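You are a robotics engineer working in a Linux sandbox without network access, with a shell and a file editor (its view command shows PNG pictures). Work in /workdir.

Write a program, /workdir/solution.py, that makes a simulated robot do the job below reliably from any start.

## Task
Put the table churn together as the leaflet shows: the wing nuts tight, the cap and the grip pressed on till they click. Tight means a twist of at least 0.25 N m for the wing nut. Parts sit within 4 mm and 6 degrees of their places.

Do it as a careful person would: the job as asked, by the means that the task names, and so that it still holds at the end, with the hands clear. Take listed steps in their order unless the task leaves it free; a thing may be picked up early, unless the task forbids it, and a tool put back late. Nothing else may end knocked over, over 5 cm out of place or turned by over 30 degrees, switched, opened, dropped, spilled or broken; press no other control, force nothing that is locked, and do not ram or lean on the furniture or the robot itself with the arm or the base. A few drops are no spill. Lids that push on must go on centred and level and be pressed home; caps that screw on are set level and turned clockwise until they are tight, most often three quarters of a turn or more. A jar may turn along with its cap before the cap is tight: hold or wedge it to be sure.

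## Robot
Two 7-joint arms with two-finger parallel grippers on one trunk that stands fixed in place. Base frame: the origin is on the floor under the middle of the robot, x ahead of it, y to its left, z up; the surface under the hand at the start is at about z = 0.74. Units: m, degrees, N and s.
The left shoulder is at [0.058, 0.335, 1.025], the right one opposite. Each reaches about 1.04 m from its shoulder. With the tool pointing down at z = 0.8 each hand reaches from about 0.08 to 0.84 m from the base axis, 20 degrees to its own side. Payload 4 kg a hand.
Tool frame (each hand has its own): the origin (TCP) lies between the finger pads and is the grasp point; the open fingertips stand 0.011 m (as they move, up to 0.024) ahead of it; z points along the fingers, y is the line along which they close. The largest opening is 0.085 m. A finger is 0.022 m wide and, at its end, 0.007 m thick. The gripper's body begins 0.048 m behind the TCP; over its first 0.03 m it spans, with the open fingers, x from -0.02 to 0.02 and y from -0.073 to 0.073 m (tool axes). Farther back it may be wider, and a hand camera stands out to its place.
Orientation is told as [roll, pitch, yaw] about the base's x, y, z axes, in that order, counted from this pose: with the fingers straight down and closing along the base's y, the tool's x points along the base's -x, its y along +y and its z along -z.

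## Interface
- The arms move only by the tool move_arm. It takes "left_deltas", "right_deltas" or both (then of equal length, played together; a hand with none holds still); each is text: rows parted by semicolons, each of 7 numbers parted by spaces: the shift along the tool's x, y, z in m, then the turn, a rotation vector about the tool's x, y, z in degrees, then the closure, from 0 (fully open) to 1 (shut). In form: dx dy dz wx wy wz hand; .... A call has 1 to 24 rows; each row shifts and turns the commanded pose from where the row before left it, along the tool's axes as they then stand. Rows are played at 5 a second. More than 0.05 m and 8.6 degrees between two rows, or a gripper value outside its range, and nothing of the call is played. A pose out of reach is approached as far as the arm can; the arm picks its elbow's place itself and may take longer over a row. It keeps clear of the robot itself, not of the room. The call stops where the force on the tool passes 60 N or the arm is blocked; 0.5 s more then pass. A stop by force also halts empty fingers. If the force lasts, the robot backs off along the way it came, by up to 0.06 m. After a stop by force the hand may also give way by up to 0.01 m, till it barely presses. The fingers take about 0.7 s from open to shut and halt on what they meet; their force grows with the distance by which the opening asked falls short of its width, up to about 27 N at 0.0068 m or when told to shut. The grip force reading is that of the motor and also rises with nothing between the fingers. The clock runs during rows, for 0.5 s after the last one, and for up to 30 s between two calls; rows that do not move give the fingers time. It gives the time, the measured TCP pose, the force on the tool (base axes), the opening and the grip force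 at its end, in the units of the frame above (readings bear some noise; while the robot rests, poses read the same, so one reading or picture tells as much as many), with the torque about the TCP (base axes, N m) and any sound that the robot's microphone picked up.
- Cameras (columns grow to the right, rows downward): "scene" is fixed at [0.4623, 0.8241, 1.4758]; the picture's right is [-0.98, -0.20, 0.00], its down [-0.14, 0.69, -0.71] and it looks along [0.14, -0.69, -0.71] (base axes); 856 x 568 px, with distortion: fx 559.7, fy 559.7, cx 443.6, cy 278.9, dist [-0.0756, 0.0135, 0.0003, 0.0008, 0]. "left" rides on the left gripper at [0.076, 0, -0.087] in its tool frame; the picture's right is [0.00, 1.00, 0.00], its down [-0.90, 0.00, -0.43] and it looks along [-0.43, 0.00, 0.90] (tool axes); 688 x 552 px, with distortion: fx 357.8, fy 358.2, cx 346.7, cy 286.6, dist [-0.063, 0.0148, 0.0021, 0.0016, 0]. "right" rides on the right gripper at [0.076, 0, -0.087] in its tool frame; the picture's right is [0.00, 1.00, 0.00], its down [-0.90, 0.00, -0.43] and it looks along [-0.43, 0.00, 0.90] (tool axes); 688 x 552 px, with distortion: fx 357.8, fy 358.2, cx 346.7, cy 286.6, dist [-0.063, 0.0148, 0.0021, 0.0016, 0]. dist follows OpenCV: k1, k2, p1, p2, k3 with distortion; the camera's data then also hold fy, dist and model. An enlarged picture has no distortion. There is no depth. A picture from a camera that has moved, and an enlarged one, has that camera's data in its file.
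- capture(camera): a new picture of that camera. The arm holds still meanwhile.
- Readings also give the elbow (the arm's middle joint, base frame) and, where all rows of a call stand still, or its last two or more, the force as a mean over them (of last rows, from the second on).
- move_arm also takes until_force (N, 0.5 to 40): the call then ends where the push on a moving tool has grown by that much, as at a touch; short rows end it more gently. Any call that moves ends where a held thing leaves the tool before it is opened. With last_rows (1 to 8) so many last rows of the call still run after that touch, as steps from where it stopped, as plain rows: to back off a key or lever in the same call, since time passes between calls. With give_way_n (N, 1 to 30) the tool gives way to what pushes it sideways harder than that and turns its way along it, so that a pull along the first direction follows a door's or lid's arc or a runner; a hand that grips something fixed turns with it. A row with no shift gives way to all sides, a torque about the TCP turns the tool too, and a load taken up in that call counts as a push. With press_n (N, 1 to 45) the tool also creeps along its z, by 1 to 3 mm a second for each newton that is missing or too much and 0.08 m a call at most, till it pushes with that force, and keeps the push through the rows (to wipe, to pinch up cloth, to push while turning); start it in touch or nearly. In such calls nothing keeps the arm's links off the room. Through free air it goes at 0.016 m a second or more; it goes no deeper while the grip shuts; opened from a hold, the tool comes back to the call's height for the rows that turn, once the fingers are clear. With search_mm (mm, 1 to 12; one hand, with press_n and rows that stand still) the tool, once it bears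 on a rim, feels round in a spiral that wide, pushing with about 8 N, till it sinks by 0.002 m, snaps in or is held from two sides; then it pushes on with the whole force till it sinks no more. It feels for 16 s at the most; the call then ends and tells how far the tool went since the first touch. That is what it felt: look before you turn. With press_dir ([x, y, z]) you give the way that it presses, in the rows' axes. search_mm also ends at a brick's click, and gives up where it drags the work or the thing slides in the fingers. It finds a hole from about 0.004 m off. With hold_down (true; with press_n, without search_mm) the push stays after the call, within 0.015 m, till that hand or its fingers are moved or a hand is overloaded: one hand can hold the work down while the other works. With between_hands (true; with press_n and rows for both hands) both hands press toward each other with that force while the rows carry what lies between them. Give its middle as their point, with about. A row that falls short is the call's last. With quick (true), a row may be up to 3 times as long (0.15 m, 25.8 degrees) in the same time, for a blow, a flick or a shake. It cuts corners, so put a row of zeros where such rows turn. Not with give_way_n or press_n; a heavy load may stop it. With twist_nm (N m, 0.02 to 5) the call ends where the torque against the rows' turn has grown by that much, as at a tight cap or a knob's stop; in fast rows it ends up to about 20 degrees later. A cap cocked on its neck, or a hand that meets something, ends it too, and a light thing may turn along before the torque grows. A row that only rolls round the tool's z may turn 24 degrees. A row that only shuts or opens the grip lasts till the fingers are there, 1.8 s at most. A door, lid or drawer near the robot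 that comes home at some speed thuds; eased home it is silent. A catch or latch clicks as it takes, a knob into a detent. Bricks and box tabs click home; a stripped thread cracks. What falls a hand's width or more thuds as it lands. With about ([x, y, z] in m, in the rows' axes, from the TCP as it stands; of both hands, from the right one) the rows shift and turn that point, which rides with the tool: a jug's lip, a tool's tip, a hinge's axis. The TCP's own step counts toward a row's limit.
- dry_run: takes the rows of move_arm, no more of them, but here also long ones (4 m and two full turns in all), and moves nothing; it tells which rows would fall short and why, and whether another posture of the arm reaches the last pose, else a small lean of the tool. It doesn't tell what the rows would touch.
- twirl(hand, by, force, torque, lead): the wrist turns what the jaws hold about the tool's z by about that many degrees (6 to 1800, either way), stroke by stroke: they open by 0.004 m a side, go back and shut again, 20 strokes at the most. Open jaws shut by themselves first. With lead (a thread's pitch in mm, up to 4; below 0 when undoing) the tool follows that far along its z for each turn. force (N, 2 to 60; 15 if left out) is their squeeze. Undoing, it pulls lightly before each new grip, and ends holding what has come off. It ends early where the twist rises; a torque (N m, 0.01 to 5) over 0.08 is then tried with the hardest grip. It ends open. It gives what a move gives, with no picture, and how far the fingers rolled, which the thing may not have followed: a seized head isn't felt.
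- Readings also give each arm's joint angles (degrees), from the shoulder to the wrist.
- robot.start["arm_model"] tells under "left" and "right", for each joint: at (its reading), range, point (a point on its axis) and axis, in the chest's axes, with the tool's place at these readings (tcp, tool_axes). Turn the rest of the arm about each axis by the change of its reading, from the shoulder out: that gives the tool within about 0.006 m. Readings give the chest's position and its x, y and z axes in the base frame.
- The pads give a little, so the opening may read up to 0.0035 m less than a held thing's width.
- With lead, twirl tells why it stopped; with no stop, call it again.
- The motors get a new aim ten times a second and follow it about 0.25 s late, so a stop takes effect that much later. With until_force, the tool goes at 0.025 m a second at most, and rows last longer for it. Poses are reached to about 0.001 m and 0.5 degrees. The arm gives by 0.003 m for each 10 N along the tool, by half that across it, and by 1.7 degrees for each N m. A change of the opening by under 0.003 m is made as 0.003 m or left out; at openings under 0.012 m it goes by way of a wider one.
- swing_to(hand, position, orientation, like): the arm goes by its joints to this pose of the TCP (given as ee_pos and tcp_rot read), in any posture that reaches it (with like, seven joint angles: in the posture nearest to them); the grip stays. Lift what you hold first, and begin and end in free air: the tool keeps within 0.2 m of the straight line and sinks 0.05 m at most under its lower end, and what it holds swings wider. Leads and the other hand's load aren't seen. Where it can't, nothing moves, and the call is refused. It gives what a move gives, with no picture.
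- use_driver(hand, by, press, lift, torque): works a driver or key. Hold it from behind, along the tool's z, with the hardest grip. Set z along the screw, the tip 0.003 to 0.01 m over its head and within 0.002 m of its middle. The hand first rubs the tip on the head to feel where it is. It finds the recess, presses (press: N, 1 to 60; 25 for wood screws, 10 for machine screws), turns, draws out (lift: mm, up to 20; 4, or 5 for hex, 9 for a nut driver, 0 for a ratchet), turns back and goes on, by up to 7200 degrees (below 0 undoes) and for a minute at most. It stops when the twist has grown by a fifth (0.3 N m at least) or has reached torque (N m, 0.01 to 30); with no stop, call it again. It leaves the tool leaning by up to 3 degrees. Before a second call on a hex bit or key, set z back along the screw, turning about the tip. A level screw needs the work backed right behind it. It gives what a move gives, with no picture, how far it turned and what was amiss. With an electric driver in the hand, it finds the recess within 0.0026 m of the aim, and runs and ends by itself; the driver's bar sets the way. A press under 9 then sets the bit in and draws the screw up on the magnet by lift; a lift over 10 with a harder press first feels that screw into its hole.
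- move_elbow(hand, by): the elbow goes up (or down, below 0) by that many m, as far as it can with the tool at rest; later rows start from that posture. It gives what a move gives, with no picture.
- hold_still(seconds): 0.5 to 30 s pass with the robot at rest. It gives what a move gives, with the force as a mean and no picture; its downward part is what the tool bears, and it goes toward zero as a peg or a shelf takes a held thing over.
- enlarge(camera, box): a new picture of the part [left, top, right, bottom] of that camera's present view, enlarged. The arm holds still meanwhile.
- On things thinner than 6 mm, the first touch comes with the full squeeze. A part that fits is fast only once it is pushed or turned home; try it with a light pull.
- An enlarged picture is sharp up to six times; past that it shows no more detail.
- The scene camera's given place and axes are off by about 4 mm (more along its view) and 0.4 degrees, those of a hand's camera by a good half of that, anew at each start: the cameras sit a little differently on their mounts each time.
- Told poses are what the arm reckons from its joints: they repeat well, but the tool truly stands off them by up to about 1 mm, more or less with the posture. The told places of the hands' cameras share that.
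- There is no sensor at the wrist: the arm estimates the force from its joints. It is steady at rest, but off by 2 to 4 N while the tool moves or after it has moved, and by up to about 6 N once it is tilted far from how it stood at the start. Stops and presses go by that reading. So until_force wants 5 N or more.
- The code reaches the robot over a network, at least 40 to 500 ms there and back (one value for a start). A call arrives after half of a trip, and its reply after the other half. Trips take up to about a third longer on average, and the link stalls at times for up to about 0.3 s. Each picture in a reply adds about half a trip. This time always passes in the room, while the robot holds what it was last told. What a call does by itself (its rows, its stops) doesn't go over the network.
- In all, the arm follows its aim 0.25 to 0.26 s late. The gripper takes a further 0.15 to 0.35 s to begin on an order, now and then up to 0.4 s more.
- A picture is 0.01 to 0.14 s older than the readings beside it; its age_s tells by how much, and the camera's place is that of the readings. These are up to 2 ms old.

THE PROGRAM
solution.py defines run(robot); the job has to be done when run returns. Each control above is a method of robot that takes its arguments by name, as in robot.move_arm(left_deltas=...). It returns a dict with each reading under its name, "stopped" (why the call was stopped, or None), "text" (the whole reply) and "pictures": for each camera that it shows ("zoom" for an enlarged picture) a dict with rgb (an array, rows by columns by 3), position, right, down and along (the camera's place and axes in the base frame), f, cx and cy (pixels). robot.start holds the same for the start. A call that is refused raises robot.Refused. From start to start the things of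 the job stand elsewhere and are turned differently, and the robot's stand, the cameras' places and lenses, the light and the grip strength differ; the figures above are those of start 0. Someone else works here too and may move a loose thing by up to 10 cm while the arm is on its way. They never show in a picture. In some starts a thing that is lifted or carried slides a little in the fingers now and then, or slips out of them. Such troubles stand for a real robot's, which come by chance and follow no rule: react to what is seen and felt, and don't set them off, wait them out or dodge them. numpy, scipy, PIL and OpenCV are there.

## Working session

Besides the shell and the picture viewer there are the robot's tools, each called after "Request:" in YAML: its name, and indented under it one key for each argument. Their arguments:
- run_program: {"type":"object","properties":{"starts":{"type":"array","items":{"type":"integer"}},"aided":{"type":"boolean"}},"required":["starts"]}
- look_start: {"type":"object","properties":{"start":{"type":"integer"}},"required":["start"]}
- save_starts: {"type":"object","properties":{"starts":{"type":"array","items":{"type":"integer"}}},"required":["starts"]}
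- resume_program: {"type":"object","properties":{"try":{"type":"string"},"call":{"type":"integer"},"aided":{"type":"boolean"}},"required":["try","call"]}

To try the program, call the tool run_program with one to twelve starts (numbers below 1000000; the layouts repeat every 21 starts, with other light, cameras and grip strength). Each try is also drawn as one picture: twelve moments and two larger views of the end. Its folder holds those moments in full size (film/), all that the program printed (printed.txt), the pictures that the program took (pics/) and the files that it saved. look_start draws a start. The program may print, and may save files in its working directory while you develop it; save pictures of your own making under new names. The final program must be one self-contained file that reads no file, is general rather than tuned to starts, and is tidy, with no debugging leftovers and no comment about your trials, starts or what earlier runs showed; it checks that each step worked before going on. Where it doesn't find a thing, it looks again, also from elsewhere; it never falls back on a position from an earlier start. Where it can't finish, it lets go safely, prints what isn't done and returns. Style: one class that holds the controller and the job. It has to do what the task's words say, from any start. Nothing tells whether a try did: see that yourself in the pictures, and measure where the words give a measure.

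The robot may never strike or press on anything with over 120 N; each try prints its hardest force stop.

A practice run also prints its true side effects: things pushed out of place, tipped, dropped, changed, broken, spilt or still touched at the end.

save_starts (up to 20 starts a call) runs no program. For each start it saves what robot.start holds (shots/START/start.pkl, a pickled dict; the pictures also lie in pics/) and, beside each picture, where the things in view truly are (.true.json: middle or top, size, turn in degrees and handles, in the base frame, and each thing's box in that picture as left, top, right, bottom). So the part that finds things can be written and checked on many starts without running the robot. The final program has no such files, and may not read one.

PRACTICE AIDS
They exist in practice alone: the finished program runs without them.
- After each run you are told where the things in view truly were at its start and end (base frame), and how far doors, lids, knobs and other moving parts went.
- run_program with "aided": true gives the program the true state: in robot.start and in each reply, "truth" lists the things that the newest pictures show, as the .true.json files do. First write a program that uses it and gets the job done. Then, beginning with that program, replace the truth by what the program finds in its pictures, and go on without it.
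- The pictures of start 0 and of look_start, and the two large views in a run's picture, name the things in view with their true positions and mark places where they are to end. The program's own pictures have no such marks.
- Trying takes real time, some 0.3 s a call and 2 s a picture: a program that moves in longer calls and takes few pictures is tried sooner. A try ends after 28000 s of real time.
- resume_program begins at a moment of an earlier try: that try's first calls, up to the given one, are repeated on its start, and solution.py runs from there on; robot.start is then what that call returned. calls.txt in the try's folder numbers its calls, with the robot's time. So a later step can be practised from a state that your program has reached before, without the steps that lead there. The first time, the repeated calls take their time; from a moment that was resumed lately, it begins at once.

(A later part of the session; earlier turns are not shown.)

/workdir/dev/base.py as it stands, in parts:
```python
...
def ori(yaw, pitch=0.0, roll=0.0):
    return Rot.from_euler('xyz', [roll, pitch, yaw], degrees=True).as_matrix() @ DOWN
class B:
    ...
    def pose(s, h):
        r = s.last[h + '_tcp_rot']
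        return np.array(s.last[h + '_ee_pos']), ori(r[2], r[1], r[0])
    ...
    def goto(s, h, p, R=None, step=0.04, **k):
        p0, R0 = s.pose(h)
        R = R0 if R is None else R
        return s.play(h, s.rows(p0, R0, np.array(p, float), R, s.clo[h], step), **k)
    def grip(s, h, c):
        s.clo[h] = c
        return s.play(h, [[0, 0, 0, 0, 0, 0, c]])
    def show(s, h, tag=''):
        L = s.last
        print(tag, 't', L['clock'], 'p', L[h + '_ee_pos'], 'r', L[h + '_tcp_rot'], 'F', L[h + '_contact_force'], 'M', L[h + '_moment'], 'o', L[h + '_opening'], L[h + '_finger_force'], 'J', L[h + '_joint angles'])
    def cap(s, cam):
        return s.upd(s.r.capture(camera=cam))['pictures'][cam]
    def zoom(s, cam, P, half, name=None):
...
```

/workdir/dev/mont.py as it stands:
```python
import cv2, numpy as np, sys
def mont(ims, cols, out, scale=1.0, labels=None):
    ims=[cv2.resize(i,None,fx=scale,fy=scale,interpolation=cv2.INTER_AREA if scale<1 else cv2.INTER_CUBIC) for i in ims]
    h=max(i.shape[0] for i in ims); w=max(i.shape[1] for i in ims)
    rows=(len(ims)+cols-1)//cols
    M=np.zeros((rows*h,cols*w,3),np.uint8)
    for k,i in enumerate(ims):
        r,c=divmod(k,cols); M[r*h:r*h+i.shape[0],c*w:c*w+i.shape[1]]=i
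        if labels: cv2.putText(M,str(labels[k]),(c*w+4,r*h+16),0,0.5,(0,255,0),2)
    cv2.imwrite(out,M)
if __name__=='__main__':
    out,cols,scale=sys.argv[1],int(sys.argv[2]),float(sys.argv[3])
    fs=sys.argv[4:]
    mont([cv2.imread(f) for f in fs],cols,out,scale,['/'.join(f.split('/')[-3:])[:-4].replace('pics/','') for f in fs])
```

Request:
run_program:
  starts: [8]
  aided: true

```text
start 8: the program ran to its end; ended at 26 s after 30 calls; force stops 0; side effects: none; picture: runs/005_start8/film.png
truly, at the start (base frame, m): churn tub middle [0.602, 0.129, 0.825], turned 116.0 degrees; cream can middle [0.625, 0.467, 0.796], turned -91.0 degrees; dasher middle [0.548, 0.374, 0.826], turned -71.0 degrees; can lid middle [0.48, 0.473, 0.757], turned -91.0 degrees; red bridge middle [0.53, -0.105, 0.751], turned 3.0 degrees; black crank middle [0.455, -0.216, 0.766], turned 16.0 degrees; wing nut middle [0.618, -0.171, 0.754], turned -17.0 degrees; wing nut middle [0.621, -0.237, 0.754], turned 13.0 degrees; shaft cap middle [0.547, -0.182, 0.752], turned 98.0 degrees; wooden grip middle [0.548, -0.237, 0.756], turned -2.0 degrees; crank tray middle [0.533, -0.175, 0.747], turned -87.0 degrees
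truly, at the end (base frame, m): churn tub middle [0.602, 0.129, 0.825], turned 116.0 degrees; cream can middle [0.625, 0.467, 0.796], turned -91.0 degrees; dasher middle [0.548, 0.374, 0.826], turned -71.0 degrees; can lid middle [0.48, 0.473, 0.757], turned -91.0 degrees; red bridge middle [0.53, -0.105, 0.751], turned 3.0 degrees; black crank middle [0.455, -0.216, 0.766], turned 16.0 degrees; wing nut middle [0.618, -0.171, 0.754], turned -17.0 degrees; wing nut middle [0.621, -0.237, 0.754], turned 13.0 degrees; shaft cap middle [0.547, -0.182, 0.752], turned 98.0 degrees; wooden grip middle [0.548, -0.237, 0.756], turned -2.0 degrees; crank tray middle [0.533, -0.175, 0.747], turned -87.0 degrees; cream can tray middle [0.554, 0.424, 0.747], turned -91.0 degrees
_force: 0.0
right_joint angles: [6.4, 19.9, -33.7, 71.3, 10.9, 91.8, 141.9]
right_elbow: [0.2, -0.3212, 1.4221]
left joints allow a turn about the tool's z of: [20.0, -340.0]
chest position: [-0.0001, -0.0, 1.0247]
chest axes: [[1.0, 0.0, 0.0], [0.0, 1.0, 0.0], [0.0, 0.0, 1.0]]
dict_keys(['stopped', 'text', 'clock', 'left_ee_pos', 'left_tcp_rot', 'left_contact_force', 'left_moment', 'left_opening', 'left_finger_force', 'left_joint angles', 'left_elbow', 'left hand out of reach, approached as far as the arm can', 'right_ee_pos', 'right_tcp_rot', 'right_contact_force', 'right_moment', 'right_opening', 'right_finger_force', 'right_joint angles', 'right_elbow', "left joints allow a turn about the tool's z of", 'chest position', 'chest axes', 'truth', 'pictures']) dict_keys([])
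 t 4.6 p [0.5506, 0.1298, 0.9801] r [-0.1, 4.8, 0.1] F [0.7, -0.6, 0.1] M [0.18, 0.14, 0.19] o 0.0851 0.0 J [12.8, 37.4, -16.0, 67.2, 7.5, 80.9, 152.4]
 t 7.1 p [0.6279, 0.3822, 0.9754] r [0.0, 19.9, 0.1] F [0.3, 0.1, -1.1] M [0.08, -0.02, 0.34] o 0.0851 0.0 J [-11.4, 62.7, -40.0, 24.7, 33.6, 117.4, 175.2]
 t 9.2 p [0.595, 0.4657, 0.9741] r [-0.1, 10.1, -0.1] F [1.1, -0.9, 0.9] M [0.1, 0.12, 0.12] o 0.0851 0.2 J [-29.6, 50.5, -43.8, 53.3, 31.5, 96.3, 175.9]
 t 11.5 p [0.5756, 0.3791, 1.0138] r [0.3, 24.0, 0.2] F [0.3, -2.5, -0.4] M [0.32, 0.03, 0.25] o 0.0851 0.1 J [-12.2, 53.9, -28.9, 36.1, 21.3, 117.3, 175.1]
 t 14.4 p [0.4242, 0.3742, 0.931] r [-0.2, -35.1, -0.2] F [-0.2, 2.2, 0.0] M [-0.06, -0.1, -0.4] o 0.0851 0.1 J [-73.2, 7.9, -63.2, 142.4, 41.3, -0.6, 151.2]
 t 16.9 p [0.4158, 0.3866, 0.9206] r [-0.5, -35.4, 0.0] F [0.7, 1.5, 0.5] M [0.01, -0.04, -0.36] o 0.0851 0.0 J [-72.5, 9.7, -58.7, 144.6, 24.7, -4.2, 171.6]
 t 19.1 p [0.4446, -0.216, 0.8593] r [0.1, 0.0, 0.0] F [3.3, -0.4, -0.6] M [0.01, 0.49, 0.07] o 0.0851 0.1 J [-3.9, 30.0, -28.2, 110.1, 19.5, 44.6, 144.8]
 t 20.8 p [0.6086, -0.1708, 0.8469] r [0.0, 0.2, 0.1] F [-0.7, -1.5, 0.1] M [0.19, -0.06, 0.05] o 0.0851 0.1 J [3.2, 48.8, -25.1, 74.1, 21.2, 61.8, 149.3]
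 t 21.9 p [0.5356, -0.1823, 0.8466] r [0.0, -0.5, 0.0] F [0.9, -1.2, -1.0] M [0.22, 0.22, -0.05] o 0.0851 0.0 J [1.1, 40.5, -26.1, 92.1, 21.6, 51.9, 144.8]
 t 22.9 p [0.5379, -0.2362, 0.8488] r [0.2, 0.2, 0.1] F [-0.9, -0.1, -0.1] M [0.09, 0.0, 0.02] o 0.0851 0.1 J [-5.2, 39.4, -25.7, 93.6, 20.2, 51.7, 152.1]
 t 25.4 p [0.469, -0.2371, 0.8373] r [-0.2, -34.9, -0.1] F [-1.0, 0.2, -0.9] M [0.14, -0.09, 0.22] o 0.0851 0.1 J [59.3, 34.8, 51.9, 143.4, 34.9, -25.8, 122.0]
```

```bash
cd /workdir; R=runs/005_start8; head -c 6000 $R/printed.txt; python3 dev/mont.py view/a.png 3 0.9 $R/{tub_in,tub_in2,can_in,can_in2,da_top,da_side,da_tip,da_foot,lid_side}.png;  python3 dev/mont.py view/b.png 4 0.7 $R/{crank,nut,cap,grip}_a.png $R/{crank,nut,cap,grip}_b.png
```

```text
[{'name': 'churn tub', 'centre': [0.602, 0.129, 0.825], 'size': [0.208, 0.162, 0.17], 'yaw': 116.0, 'tilt': 0, 'foot_top_z': [0.74, 0.91]}, {'name': 'cream can', 'centre': [0.625, 0.467, 0.796], 'size': [0.09, 0.09, 0.105], 'yaw': -91.0, 'tilt': 0, 'foot_top_z': [0.744, 0.849]}, {'name': 'dasher', 'centre': [0.548, 0.374, 0.826], 'size': [0.08, 0.08, 0.164], 'yaw': -71.0, 'tilt': 0, 'foot_top_z': [0.744, 0.908]}, {'name': 'can lid', 'centre': [0.48, 0.473, 0.757], 'size': [0.094, 0.094, 0.027], 'yaw': -91.0, 'tilt': 0, 'foot_top_z': [0.744, 0.771]}, {'name': 'red bridge', 'centre': [0.53, -0.105, 0.751], 'size': [0.212, 0.04, 0.014], 'yaw': 3.0, 'tilt': 0, 'foot_top_z': [0.744, 0.758]}, {'name': 'black crank', 'centre': [0.455, -0.216, 0.766], 'size': [0.08, 0.028, 0.045], 'yaw': 16.0, 'tilt': 0, 'foot_top_z': [0.744, 0.789]}, {'name': 'wing nut', 'centre': [0.618, -0.171, 0.754], 'size': [0.038, 0.018, 0.02], 'yaw': -17.0, 'tilt': 0, 'foot_top_z': [0.744, 0.764]}, {'name': 'wing nut', 'centre': [0.621, -0.237, 0.754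], 'size': [0.038, 0.018, 0.02], 'yaw': 13.0, 'tilt': 0, 'foot_top_z': [0.744, 0.764]}, {'name': 'shaft cap', 'centre': [0.547, -0.182, 0.752], 'size': [0.022, 0.022, 0.017], 'yaw': 98.0, 'tilt': 0, 'foot_top_z': [0.744, 0.761]}, {'name': 'wooden grip', 'centre': [0.548, -0.237, 0.756], 'size': [0.025, 0.025, 0.046], 'yaw': -2.0, 'tilt': 90, 'foot_top_z': [0.744, 0.769]}, {'name': 'crank tray', 'centre': [0.533, -0.175, 0.747], 'size': [0.24, 0.28, 0.014], 'yaw': -87.0, 'tilt': 0, 'foot_top_z': [0.74, 0.754]}]
clock: 3.2
left_ee_pos: [0.5912, 0.1369, 1.0073]
left_tcp_rot: [-0.1, 20.0, 0.1]
left_contact_force: [2.1, -2.5, -1.2]
left_moment: [0.2, 0.44, 0.04]
left_opening: 0.0851
left_finger_force: 0.1
left_joint angles: [14.9, 57.8, -9.3, 23.8, 0.6, 117.4, 158.9]
left_elbow: [0.4047, 0.244, 1.2499]
left hand out of reach, approached as far as the arm can: row 6 (row 6: joint 6 at its end (1 is at the shoulder); short by 0.012 m and 1.0 degrees)
right_ee_pos: [0.4432, -0.1216, 1.1236]
right_tcp_rot: [0.0, 0.0, 0.0]
right_contact_force: [-0.8, 0.7, -0.6]
right_moment: [-0.12, -0.07, 0.06]
right_opening: 0.0851
right_finger_force: 0.0
right_joint angles: [6.4, 19.9, -33.7, 71.3, 10.9, 91.8, 141.9]
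right_elbow: [0.2, -0.3212, 1.4221]
left joints allow a turn about the tool's z of: [20.0, -340.0]
chest position: [-0.0001, -0.0, 1.0247]
chest axes: [[1.0, 0.0, 0.0], [0.0, 1.0, 0.0], [0.0, 0.0, 1.0]]
dict_keys(['stopped', 'text', 'clock', 'left_ee_pos', 'left_tcp_rot', 'left_contact_force', 'left_moment', 'left_opening', 'left_finger_force', 'left_joint angles', 'left_elbow', 'left hand out of reach, approached as far as the arm can', 'right_ee_pos', 'right_tcp_rot', 'right_contact_force', 'right_moment', 'right_opening', 'right_finger_force', 'right_joint angles', 'right_elbow', "left joints allow a turn about the tool's z of", 'chest position', 'chest axes', 'truth', 'pictures']) dict_keys([])
 t 4.6 p [0.5506, 0.1298, 0.9801] r [-0.1, 4.8, 0.1] F [0.7, -0.6, 0.1] M [0.18, 0.14, 0.19] o 0.0851 0.0 J [12.8, 37.4, -16.0, 67.2, 7.5, 80.9, 152.4]
 t 7.1 p [0.6279, 0.3822, 0.9754] r [0.0, 19.9, 0.1] F [0.3, 0.1, -1.1] M [0.08, -0.02, 0.34] o 0.0851 0.0 J [-11.4, 62.7, -40.0, 24.7, 33.6, 117.4, 175.2]
 t 9.2 p [0.595, 0.4657, 0.9741] r [-0.1, 10.1, -0.1] F [1.1, -0.9, 0.9] M [0.1, 0.12, 0.12] o 0.0851 0.2 J [-29.6, 50.5, -43.8, 53.3, 31.5, 96.3, 175.9]
 t 11.5 p [0.5756, 0.3791, 1.0138] r [0.3, 24.0, 0.2] F [0.3, -2.5, -0.4] M [0.32, 0.03, 0.25] o 0.0851 0.1 J [-12.2, 53.9, -28.9, 36.1, 21.3, 117.3, 175.1]
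 t 14.4 p [0.4242, 0.3742, 0.931] r [-0.2, -35.1, -0.2] F [-0.2, 2.2, 0.0] M [-0.06, -0.1, -0.4] o 0.0851 0.1 J [-73.2, 7.9, -63.2, 142.4, 41.3, -0.6, 151.2]
 t 16.9 p [0.4158, 0.3866, 0.9206] r [-0.5, -35.4, 0.0] F [0.7, 1.5, 0.5] M [0.01, -0.04, -0.36] o 0.0851 0.0 J [-72.5, 9.7, -58.7, 144.6, 24.7, -4.2, 171.6]
 t 19.1 p [0.4446, -0.216, 0.8593] r [0.1, 0.0, 0.0] F [3.3, -0.4, -0.6] M [0.01, 0.49, 0.07] o 0.0851 0.1 J [-3.9, 30.0, -28.2, 110.1, 19.5, 44.6, 144.8]
 t 20.8 p [0.6086, -0.1708, 0.8469] r [0.0, 0.2, 0.1] F [-0.7, -1.5, 0.1] M [0.19, -0.06, 0.05] o 0.0851 0.1 J [3.2, 48.8, -25.1, 74.1, 21.2, 61.8, 149.3]
 t 21.9 p [0.5356, -0.1823, 0.8466] r [0.0, -0.5, 0.0] F [0.9, -1.2, -1.0] M [0.22, 0.22, -0.05] o 0.0851 0.0 J [1.1, 40.5, -26.1, 92.1, 21.6, 51.9, 144.8]
 t 22.9 p [0.5379, -0.2362, 0.8488] r [0.2, 0.2, 0.1] F [-0.9, -0.1, -0.1] M [0.09, 0.0, 0.02] o 0.0851 0.1 J [-5.2, 39.4, -25.7, 93.6, 20.2, 51.7, 152.1]
 t 25.4 p [0.469, -0.2371, 0.8373] r [-0.2, -34.9, -0.1] F [-1.0, 0.2, -0.9] M [0.14, -0.09, 0.22] o 0.0851 0.1 J [59.3, 34.8, 51.9, 143.4, 34.9, -25.8, 122.0]
```

View /workdir/view/a.png

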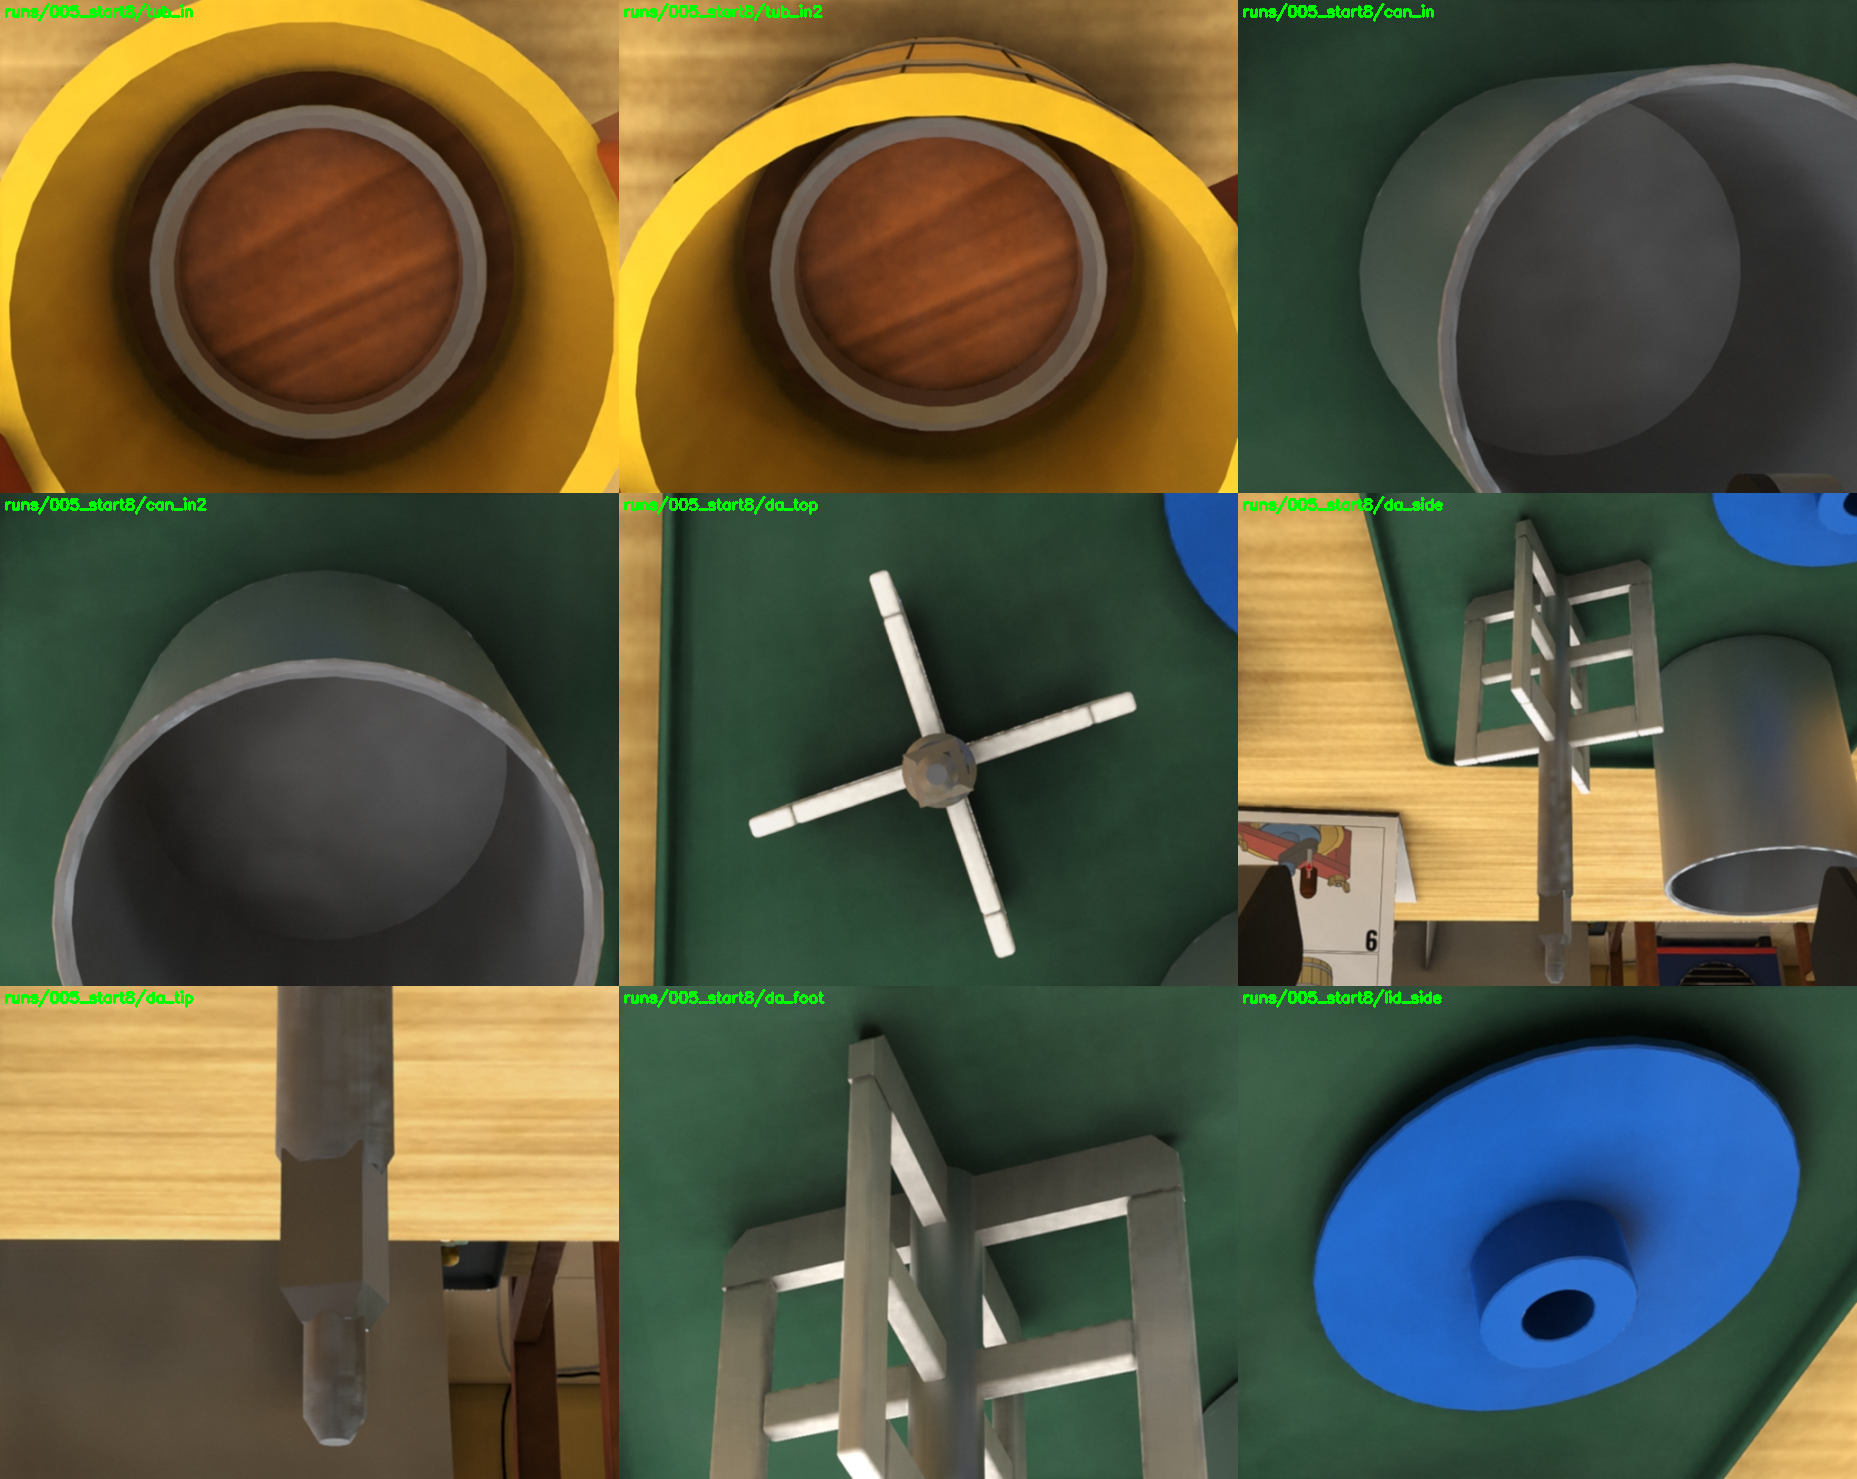

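View /workdir/view/b.png

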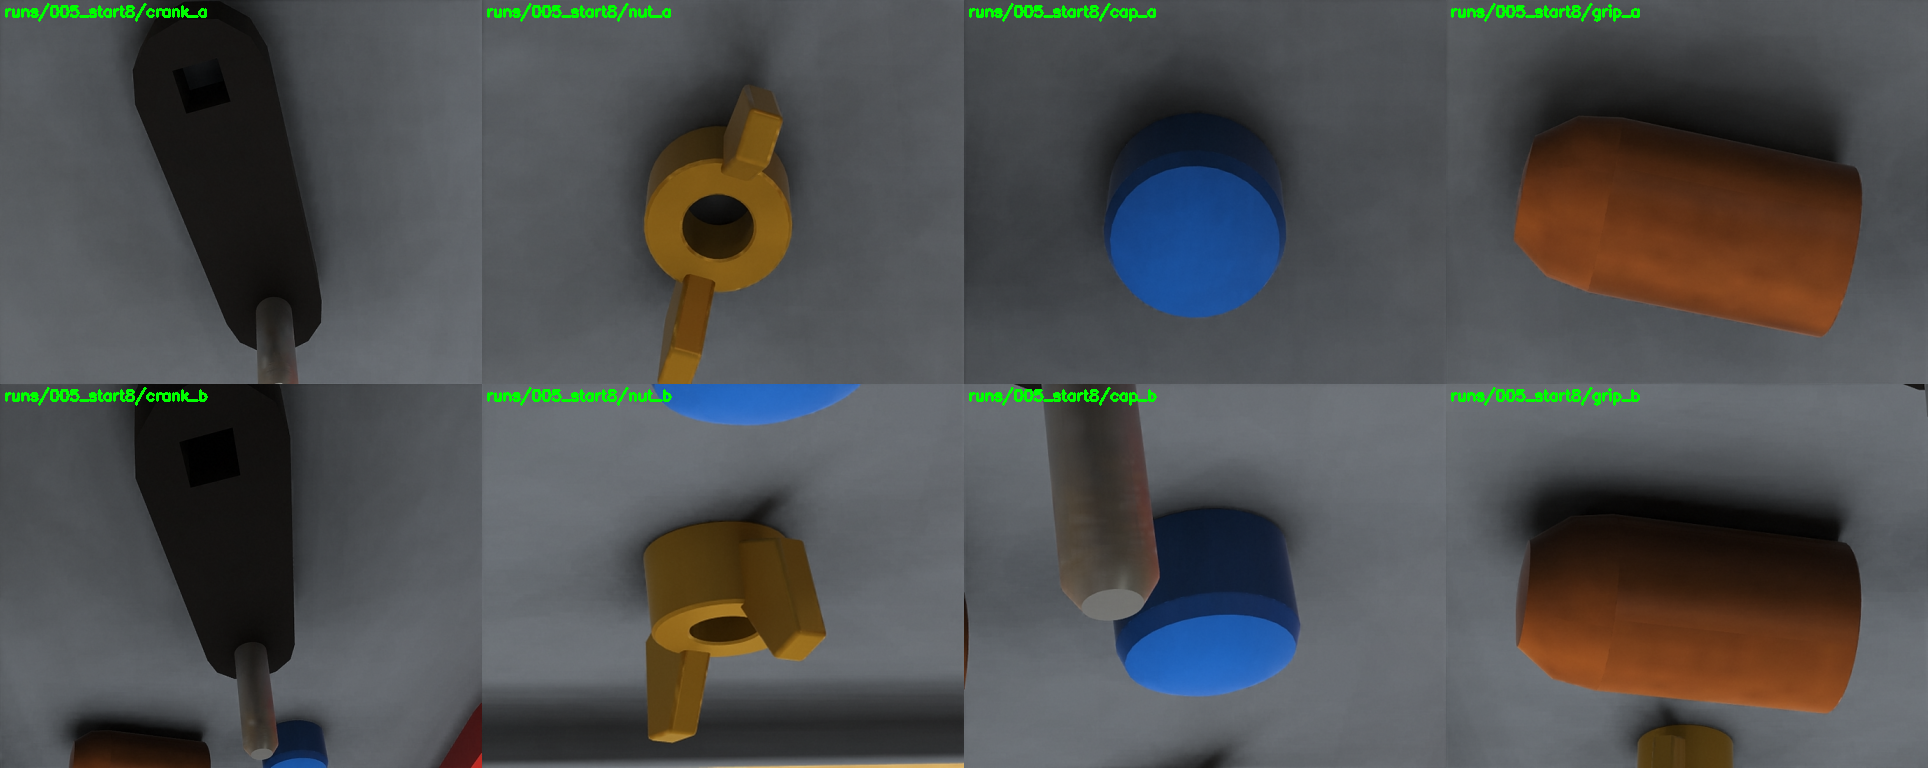

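```bash
cd /workdir; cat > dev/geo.py <<'E'
import pickle, json, numpy as np
np.set_printoptions(precision=4, suppress=True, linewidth=160)
def ray(c,u,v):
    d=c['along']+c['right']*(u-c['cx'])/c['f']+c['down']*(v-c['cy'])/c['f']; return d/np.linalg.norm(d)
def onz(c,u,v,z):
    d=ray(c,u,v); return c['position']+d*(z-c['position'][2])/d[2]
def onaxis(c,u,v,xy):
    d=ray(c,u,v); w=np.array(xy)-c['position'][:2]; t=(w@d[:2])/(d[:2]@d[:2]); p=c['position']+t*d
    return p[2], np.linalg.norm(p[:2]-xy)
def L(f): return pickle.load(open(f,'rb'))
E
python3 - <<'E'
import sys; sys.path.insert(0,'dev')
from geo import *
R='runs/005_start8/'
c=L(R+'da_tip.pkl'); k=1/0.9
xy=np.array([0.548,0.374])
for n,(u,v) in dict(shaftL=(277,1150),shaftR=(394,1150),sq_lo=(335,1160),sqL=(281,1285),sqR=(389,1290),pinL=(303,1325),pinR=(367,1325),pinL2=(303,1412),tip=(335,1441),tipL=(319,1441)).items():
    print(n,onaxis(c,u*k,(v-986)*k,xy))
c=L(R+'tub_in.pkl')
for z in (0.748,0.76,0.765): print(z,[onz(c,u*k,272*k,z)[1]-0.129 for u in (150,162,175,180,458,463,476,486)])
for z in (0.85,0.855,0.86): print(z,[onz(c,u*k,315*k,z)[1]-0.129 for u in (10,613)])
c=L(R+'can_in2.pkl'); print([onz(c,u*k,(915-493)*k,0.849) for u in (53,72,584,603)])
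c=L(R+'lid_side.pkl'); print([onz(c,(u-1238)*k,(v-986)*k,0.771) for u,v in ((1480,1325),(1522,1320),(1594,1308),(1637,1298))])
import glob
for s in range(21):
    th={}
    for cam in ('scene','left','right'):
        for t in json.load(open(f'shots/{s}/pics/000_{cam}.true.json'))['things']: th[t['name']]=t
    t=th['churn tub']; p=np.array(t['centre'][:2]); a=np.radians(t['yaw']); e=0.092*np.array([np.cos(a),np.sin(a)])
    Ls,Rs=np.array([.058,.335]),np.array([.058,-.335])
    print(s,t['foot_top_z'],'L %.3f R %.3f studsR %.3f %.3f'%(np.linalg.norm(p-Ls),np.linalg.norm(p-Rs),np.linalg.norm(p+e-Rs),np.linalg.norm(p-e-Rs)), th['dasher']['size'],th['red bridge']['size'])
E
python3 dev/mont.py view/a.png 4 0.62 $(for i in 4 9 16 20 7 12; do echo shots/$i/pics/000_left.png shots/$i/pics/000_right.png; done)
```

```text
shaftL (np.float64(0.8776276902512499), np.float64(0.003858080418423542))
shaftR (np.float64(0.8776867206911589), np.float64(0.00797910370611712))
sq_lo (np.float64(0.8786559061828227), np.float64(0.0020084750422995636))
sqL (np.float64(0.8914283857664693), np.float64(0.003346544179365574))
sqR (np.float64(0.8919646059315752), np.float64(0.007272572634443061))
pinL (np.float64(0.8953609730681688), np.float64(0.0011685431407476728))
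pinR (np.float64(0.8953825920916368), np.float64(0.005078418106484626))
pinL2 (np.float64(0.9037274865124587), np.float64(0.0011410009114834617))
tip (np.float64(0.9064516438686441), np.float64(0.0019202255189642043))
tipL (np.float64(0.9064497973711073), np.float64(0.00039411964262440764))
0.748 [np.float64(-0.05319519957745589), np.float64(-0.04920699846085999), np.float64(-0.04488650596633098), np.float64(-0.0432247943431254), np.float64(0.04915216103137984), np.float64(0.05081336151201288), np.float64(0.05513244050768007), np.float64(0.058454767434829136)]
0.76 [np.float64(-0.05117354637426759), np.float64(-0.04731582075766938), np.float64(-0.04313667480058404), np.float64(-0.041529326698312136), np.float64(0.0478254818264274), np.float64(0.04943233550834836), np.float64(0.053610114209718895), np.float64(0.05682374996149775)]
0.765 [np.float64(-0.05033119087293912), np.float64(-0.04652783004800662), np.float64(-0.04240757848152282), np.float64(-0.04082288184630661), np.float64(0.047272698824363885), np.float64(0.048856908006821465), np.float64(0.05297581158556841), np.float64(0.05614415934760969)]
0.85 [np.float64(-0.06985579437220686), np.float64(0.07533764554365702)]
0.855 [np.float64(-0.06837437831532985), np.float64(0.0740774936262919)]
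0.86 [np.float64(-0.06689296225845281), np.float64(0.07281734170892676)]
[array([0.62 , 0.425, 0.849]), array([0.62  , 0.4281, 0.849 ]), array([0.6201, 0.5109, 0.849 ]), array([0.6201, 0.5139, 0.849 ])]
[array([0.4807, 0.4607, 0.771 ]), array([0.4793, 0.4687, 0.771 ]), array([0.4761, 0.4818, 0.771 ]), array([0.4735, 0.4893, 0.771 ])]
0 [0.74, 0.91] L 0.607 R 0.733 studsR 0.779 0.696 [0.08, 0.08, 0.164] [0.212, 0.04, 0.014]
1 [0.74, 0.91] L 0.560 R 0.665 studsR 0.591 0.742 [0.08, 0.08, 0.164] [0.212, 0.04, 0.014]
2 [0.74, 0.91] L 0.560 R 0.668 studsR 0.579 0.758 [0.08, 0.08, 0.164] [0.212, 0.04, 0.014]
3 [0.74, 0.91] L 0.599 R 0.617 studsR 0.690 0.549 [0.08, 0.08, 0.164] [0.212, 0.04, 0.014]
4 [0.74, 0.91] L 0.538 R 0.453 studsR 0.475 0.449 [0.08, 0.08, 0.164] [0.212, 0.04, 0.014]
5 [0.74, 0.91] L 0.659 R 0.682 studsR 0.774 0.590 [0.08, 0.08, 0.164] [0.212, 0.04, 0.014]
6 [0.74, 0.91] L 0.654 R 0.618 studsR 0.526 0.710 [0.08, 0.08, 0.164] [0.212, 0.04, 0.014]
7 [0.74, 0.91] L 0.670 R 0.738 studsR 0.719 0.767 [0.08, 0.08, 0.164] [0.212, 0.04, 0.014]
8 [0.74, 0.91] L 0.582 R 0.715 studsR 0.743 0.698 [0.08, 0.08, 0.164] [0.212, 0.04, 0.014]
9 [0.74, 0.91] L 0.717 R 0.687 studsR 0.624 0.756 [0.08, 0.08, 0.164] [0.212, 0.04, 0.014]
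10 [0.74, 0.91] L 0.638 R 0.675 studsR 0.704 0.658 [0.08, 0.08, 0.164] [0.212, 0.04, 0.014]
11 [0.74, 0.91] L 0.619 R 0.685 studsR 0.766 0.608 [0.08, 0.08, 0.164] [0.212, 0.04, 0.014]
12 [0.74, 0.91] L 0.721 R 0.640 studsR 0.728 0.554 [0.08, 0.08, 0.164] [0.212, 0.04, 0.014]
13 [0.74, 0.91] L 0.647 R 0.665 studsR 0.757 0.574 [0.08, 0.08, 0.164] [0.212, 0.04, 0.014]
14 [0.74, 0.91] L 0.643 R 0.689 studsR 0.762 0.621 [0.08, 0.08, 0.164] [0.212, 0.04, 0.014]
15 [0.74, 0.91] L 0.587 R 0.663 studsR 0.585 0.744 [0.08, 0.08, 0.164] [0.212, 0.04, 0.014]
16 [0.74, 0.91] L 0.453 R 0.478 studsR 0.448 0.523 [0.08, 0.08, 0.164] [0.212, 0.04, 0.014]
17 [0.74, 0.91] L 0.641 R 0.559 studsR 0.607 0.522 [0.08, 0.08, 0.164] [0.212, 0.04, 0.014]
18 [0.74, 0.91] L 0.628 R 0.731 studsR 0.816 0.648 [0.08, 0.08, 0.164] [0.212, 0.04, 0.014]
19 [0.74, 0.91] L 0.662 R 0.592 studsR 0.501 0.683 [0.08, 0.08, 0.164] [0.212, 0.04, 0.014]
20 [0.74, 0.91] L 0.741 R 0.702 studsR 0.690 0.726 [0.08, 0.08, 0.164] [0.212, 0.04, 0.014]
```

View /workdir/view/a.png

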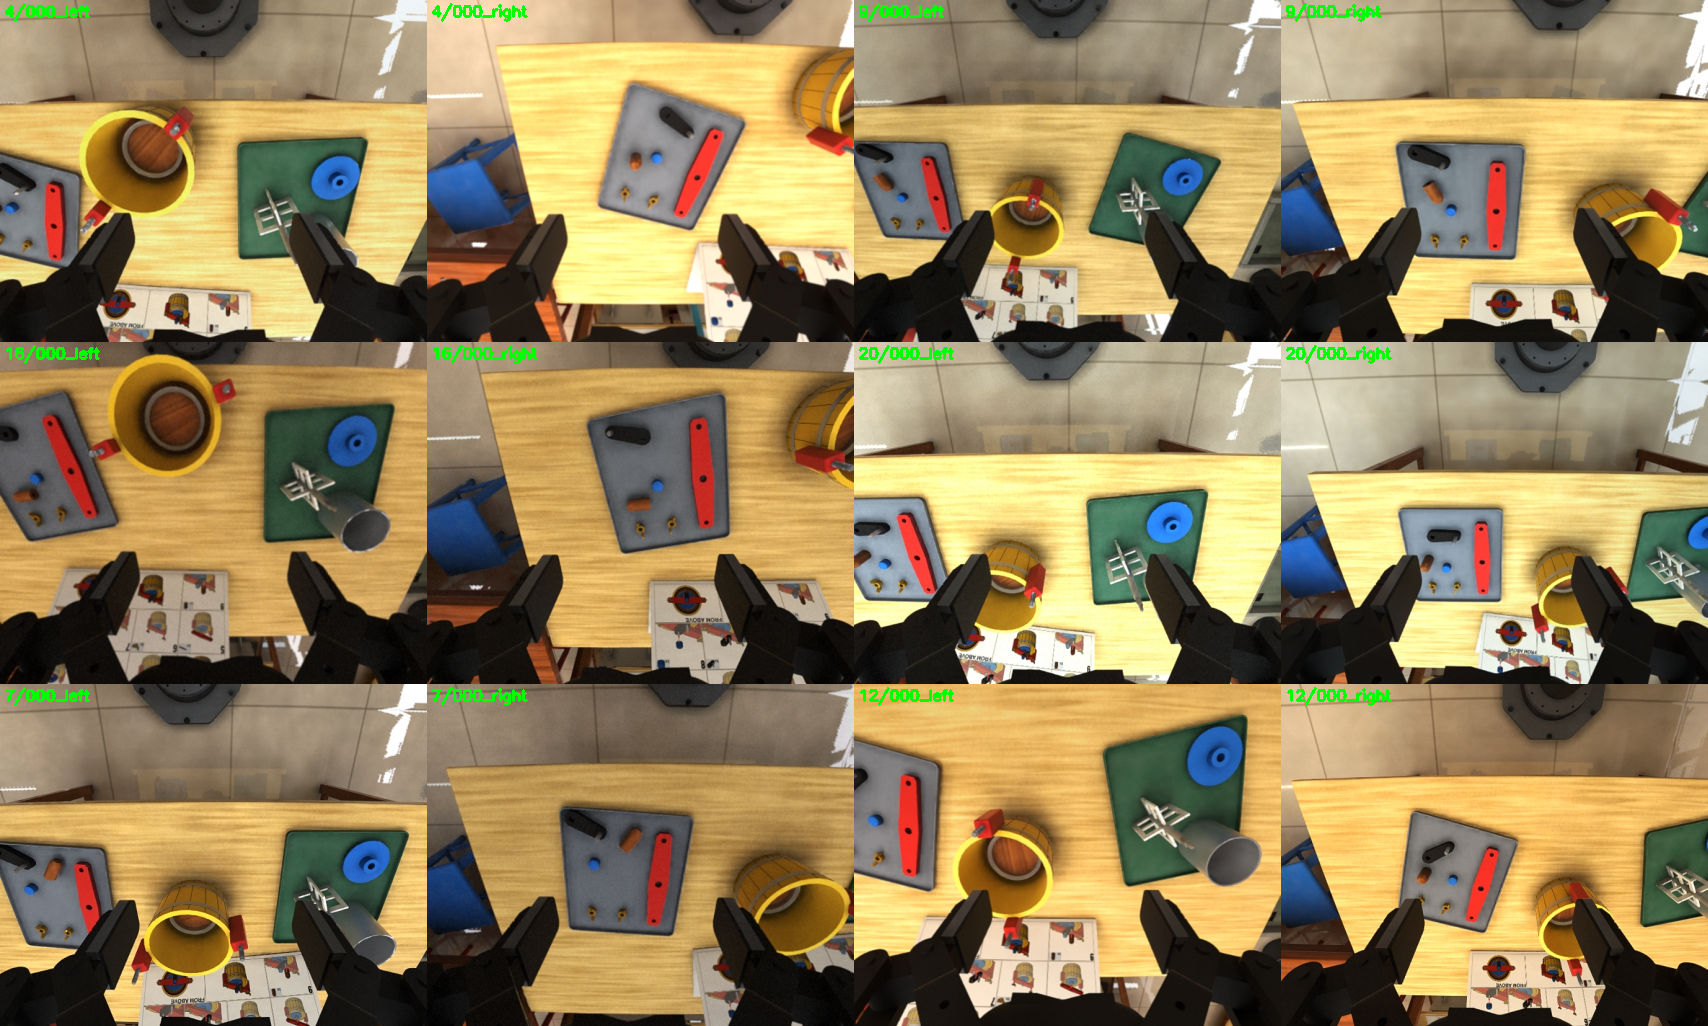

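```bash
cd /workdir; cat >> dev/base.py <<'E'
    def T(s, cam='scene', pr=None):
        s.cap(cam); T = {}
        for t in s.rawtruth:
            n = t['name']
            if n in T: n += '2'
            T[n] = t
            if pr and any(k in n for k in pr): print('   TRUE', t)
        return T
    def say(s, r):
        skip = ('left_', 'right_', 'chest', 'clock')
        print('   >>', r['stopped'], '|', ' / '.join(l for l in r['text'].split('\n') if not l.startswith(skip) and 'joints allow' not in l))
        return r
    def width(s, h, w): return s.grip(h, float(np.clip(1 - w / 0.085, 0, 1)))
def U(a): return np.array([np.cos(np.radians(a)), np.sin(np.radians(a)), 0])
def at(p, z): return np.array([p[0], p[1], z])
E
cat > dev/e2.py <<'E'
def run(robot):
    b = B(robot); h = 'left'
    T = b.T()
    tub = np.array(T['churn tub']['centre']); ty = T['churn tub']['yaw']
    can = np.array(T['cream can']['centre']); da = np.array(T['dasher']['centre']); lid = np.array(T['can lid']['centre'])
    b.goto('right', [0.4, -0.35, 1.05])
    a = ty + 90
    g = tub + 0.076 * U(a)
    b.width(h, 0.04)
    b.goto(h, at(g, 0.93), ori(ty)); b.show(h)
    b.say(b.goto(h, at(g, 0.855), until_force=8)); b.show(h)
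    b.say(b.grip(h, 1)); b.show(h, 'gripped')
    b.cap(h)
    b.say(robot.hold_still(seconds=1))
    b.say(b.goto(h, at(g, 0.858), step=0.003)); b.show(h, 'lift3')
    b.say(b.goto(h, at(g, 0.855), step=0.003)); b.show(h, 'down')
    new = np.array([0.47, 0.09, 0]); ny = 160
    for i in range(1, 5):
        c = tub + (new - tub) * i / 4; y = ty + (ny - ty) * i / 4
        b.say(b.goto(h, at(c + 0.076 * U(y + 90), 0.855), ori(y), step=0.008)); b.show(h, 'drag')
    b.width(h, 0.04)
    p, R = b.pose(h)
    b.goto(h, at(p, 0.97))
    T = b.T(pr=['tub'])
    tub = np.array(T['churn tub']['centre']); ty = T['churn tub']['yaw']
    # can
    g = can + 0.0435 * U(270)
    b.goto(h, at(g, 0.97), ori(0)); b.show(h)
    b.width(h, 0.03)
    b.say(b.goto(h, at(g, 0.845), until_force=8)); b.show(h)
    b.say(b.grip(h, 1)); b.show(h, 'gripped')
    b.say(b.goto(h, at(g, 0.99))); b.show(h)
    b.T(h, pr=['can'])
    g = tub + 0.0435 * U(270)
    b.say(b.goto(h, at(g, 0.99))); b.show(h)
    b.T(h, pr=['can'])
    b.say(b.goto(h, at(g, 0.88))); b.show(h)
    b.say(b.goto(h, at(g, 0.84), until_force=8)); b.show(h)
    b.T(h, pr=['can'])
    b.width(h, 0.02)
    b.goto(h, at(g, 0.97))
    b.T(h, pr=['can', 'tub'])
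    # dasher
    dy = T['dasher']['yaw'] % 90
    b.width(h, 0.05)
    b.goto(h, at(da, 0.97), ori(dy)); b.show(h)
    b.say(b.goto(h, at(da, 0.89), until_force=8)); b.show(h)
    b.say(b.grip(h, 1)); b.show(h, 'gripped')
    b.say(b.goto(h, at(da, 1.04))); b.show(h)
    b.T(h, pr=['dash'])
    b.say(b.goto(h, at(tub, 1.04), ori(ty % 90))); b.show(h)
    b.T(h, pr=['dash'])
    b.say(b.goto(h, at(tub, 0.88), until_force=8)); b.show(h)
    b.width(h, 0.05)
    b.goto(h, at(tub, 0.98))
    b.T(h, pr=['can', 'tub', 'dash'])
    # lid
    b.width(h, 0.06)
    b.goto(h, at(lid, 0.98), ori(20)); b.show(h)
    b.goto(h, at(lid, 0.82))
    b.say(b.goto(h, at(lid, 0.781), until_force=8)); b.show(h)
    b.say(b.grip(h, 1)); b.show(h, 'gripped')
    b.say(b.goto(h, at(lid, 0.98))); b.show(h)
    T = b.T(h, pr=['lid'])
    b.say(b.goto(h, at(tub, 0.98))); b.show(h)
    T = b.T(h, pr=['lid', 'dash'])
    b.zoom('scene', at(tub, 0.93), 0.08, 'lid_over')
    b.say(b.goto(h, at(tub, 0.87), until_force=8)); b.show(h)
    T = b.T(h, pr=['lid', 'dash'])
    b.width(h, 0.05)
    b.goto(h, at(tub, 0.98))
    b.T(h, pr=['can', 'tub', 'dash'])
    b.goto(h, [0.4, 0.35, 1.05])
    b.zoom('scene', at(tub, 0.87), 0.13, 'after')
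E
cat dev/base.py dev/e2.py > solution.py
```

```text
(no output)
```

Request:
run_program:
  starts: [8]
  aided: true

```text
start 8: the program ran to its end; ended at 97 s after 60 calls; force stops 0; side effects: none; picture: runs/006_start8/film.png
truly, at the start (base frame, m): churn tub middle [0.602, 0.129, 0.825], turned 116.0 degrees; cream can middle [0.625, 0.467, 0.796], turned -91.0 degrees; dasher middle [0.548, 0.374, 0.826], turned -71.0 degrees; can lid middle [0.48, 0.473, 0.757], turned -91.0 degrees; red bridge middle [0.53, -0.105, 0.751], turned 3.0 degrees; black crank middle [0.455, -0.216, 0.766], turned 16.0 degrees; wing nut middle [0.618, -0.171, 0.754], turned -17.0 degrees; wing nut middle [0.621, -0.237, 0.754], turned 13.0 degrees; shaft cap middle [0.547, -0.182, 0.752], turned 98.0 degrees; wooden grip middle [0.548, -0.237, 0.756], turned -2.0 degrees; crank tray middle [0.533, -0.175, 0.747], turned -87.0 degrees
truly, at the end (base frame, m): churn tub middle [0.478, 0.081, 0.825], turned 148.0 degrees; cream can middle [0.478, 0.08, 0.806], turned -91.0 degrees; dasher middle [0.467, 0.235, 0.768], turned -28.0 degrees; can lid middle [0.479, 0.081, 0.865], turned -91.0 degrees; red bridge middle [0.53, -0.105, 0.751], turned 3.0 degrees; black crank middle [0.455, -0.216, 0.766], turned 16.0 degrees; wing nut middle [0.618, -0.171, 0.754], turned -17.0 degrees; wing nut middle [0.621, -0.237, 0.754], turned 13.0 degrees; shaft cap middle [0.547, -0.182, 0.752], turned 98.0 degrees; wooden grip middle [0.548, -0.237, 0.756], turned -2.0 degrees; cream can tray middle [0.554, 0.424, 0.747], turned -91.0 degrees; crank tray middle [0.533, -0.175, 0.747], turned -87.0 degrees
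, 43.1, -28.1, 105.7, 30.9, 38.8, 151.2]
   >> None | 
 t 84.4 p [0.4797, 0.4731, 0.9796] r [0.0, 0.0, 20.1] F [1.0, -1.3, -0.7] M [0.34, 0.09, 0.11] o 0.0296 31.5 J [-44.5, 26.5, -38.0, 91.1, 17.2, 68.4, 162.9]
   TRUE {'name': 'can lid', 'centre': [0.48, 0.473, 0.955], 'size': [0.094, 0.094, 0.027], 'yaw': -91.0, 'tilt': 0, 'foot_top_z': [0.942, 0.969]}
   >> None | 
 t 87.2 p [0.478, 0.0809, 0.9777] r [0.0, 0.0, 20.1] F [1.2, 0.5, -1.1] M [-0.05, 0.21, 0.07] o 0.0296 31.3 J [7.0, 32.8, -39.4, 82.5, 21.1, 72.2, 111.5]
   TRUE {'name': 'dasher', 'centre': [0.467, 0.235, 0.768], 'size': [0.08, 0.08, 0.164], 'yaw': -28.0, 'tilt': 103, 'foot_top_z': [0.695, 0.842]}
   TRUE {'name': 'can lid', 'centre': [0.478, 0.081, 0.954], 'size': [0.094, 0.094, 0.027], 'yaw': -91.0, 'tilt': 0, 'foot_top_z': [0.94, 0.967]}
STOP stopped in row 3 (left hand): the force on the tool changed by as much as was asked; the commanded pose now lies on the row's line, as far along as the tool got
   >> stopped in row 3 (left hand): the force on the tool changed by as much as was asked; the commanded pose now lies on the row's line, as far along as the tool got | stopped in row 3 (left hand): the force on the tool changed by as much as was asked; the commanded pose now lies on the row's line, as far along as the tool got
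 t 92.0 p [0.4785, 0.0808, 0.8886] r [0.0, -0.1, 20.1] F [-1.2, -0.7, 0.2] M [0.11, -0.12, 0.19] o 0.0296 31.7 J [8.4, 38.4, -36.5, 90.9, 25.6, 59.2, 107.6]
   TRUE {'name': 'dasher', 'centre': [0.467, 0.235, 0.768], 'size': [0.08, 0.08, 0.164], 'yaw': -28.0, 'tilt': 103, 'foot_top_z': [0.695, 0.842]}
   TRUE {'name': 'can lid', 'centre': [0.479, 0.081, 0.865], 'size': [0.094, 0.094, 0.027], 'yaw': -91.0, 'tilt': 0, 'foot_top_z': [0.851, 0.878]}
   TRUE {'name': 'churn tub', 'centre': [0.478, 0.081, 0.825], 'size': [0.208, 0.162, 0.17], 'yaw': 148.0, 'tilt': 0, 'foot_top_z': [0.74, 0.91]}
   TRUE {'name': 'cream can', 'centre': [0.478, 0.08, 0.806], 'size': [0.09, 0.09, 0.105], 'yaw': -91.0, 'tilt': 0, 'foot_top_z': [0.754, 0.859]}
   TRUE {'name': 'dasher', 'centre': [0.467, 0.235, 0.768], 'size': [0.08, 0.08, 0.164], 'yaw': -28.0, 'tilt': 103, 'foot_top_z': [0.695, 0.842]}
   TRUE {'name': 'can lid', 'centre': [0.479, 0.081, 0.865], 'size': [0.094, 0.094, 0.027], 'yaw': -91.0, 'tilt': 0, 'foot_top_z': [0.851, 0.878]}
   TRUE {'name': 'cream can tray', 'centre': [0.554, 0.424, 0.747], 'size': [0.24, 0.28, 0.014], 'yaw': -91.0, 'tilt': 0, 'foot_top_z': [0.74, 0.754]}
```

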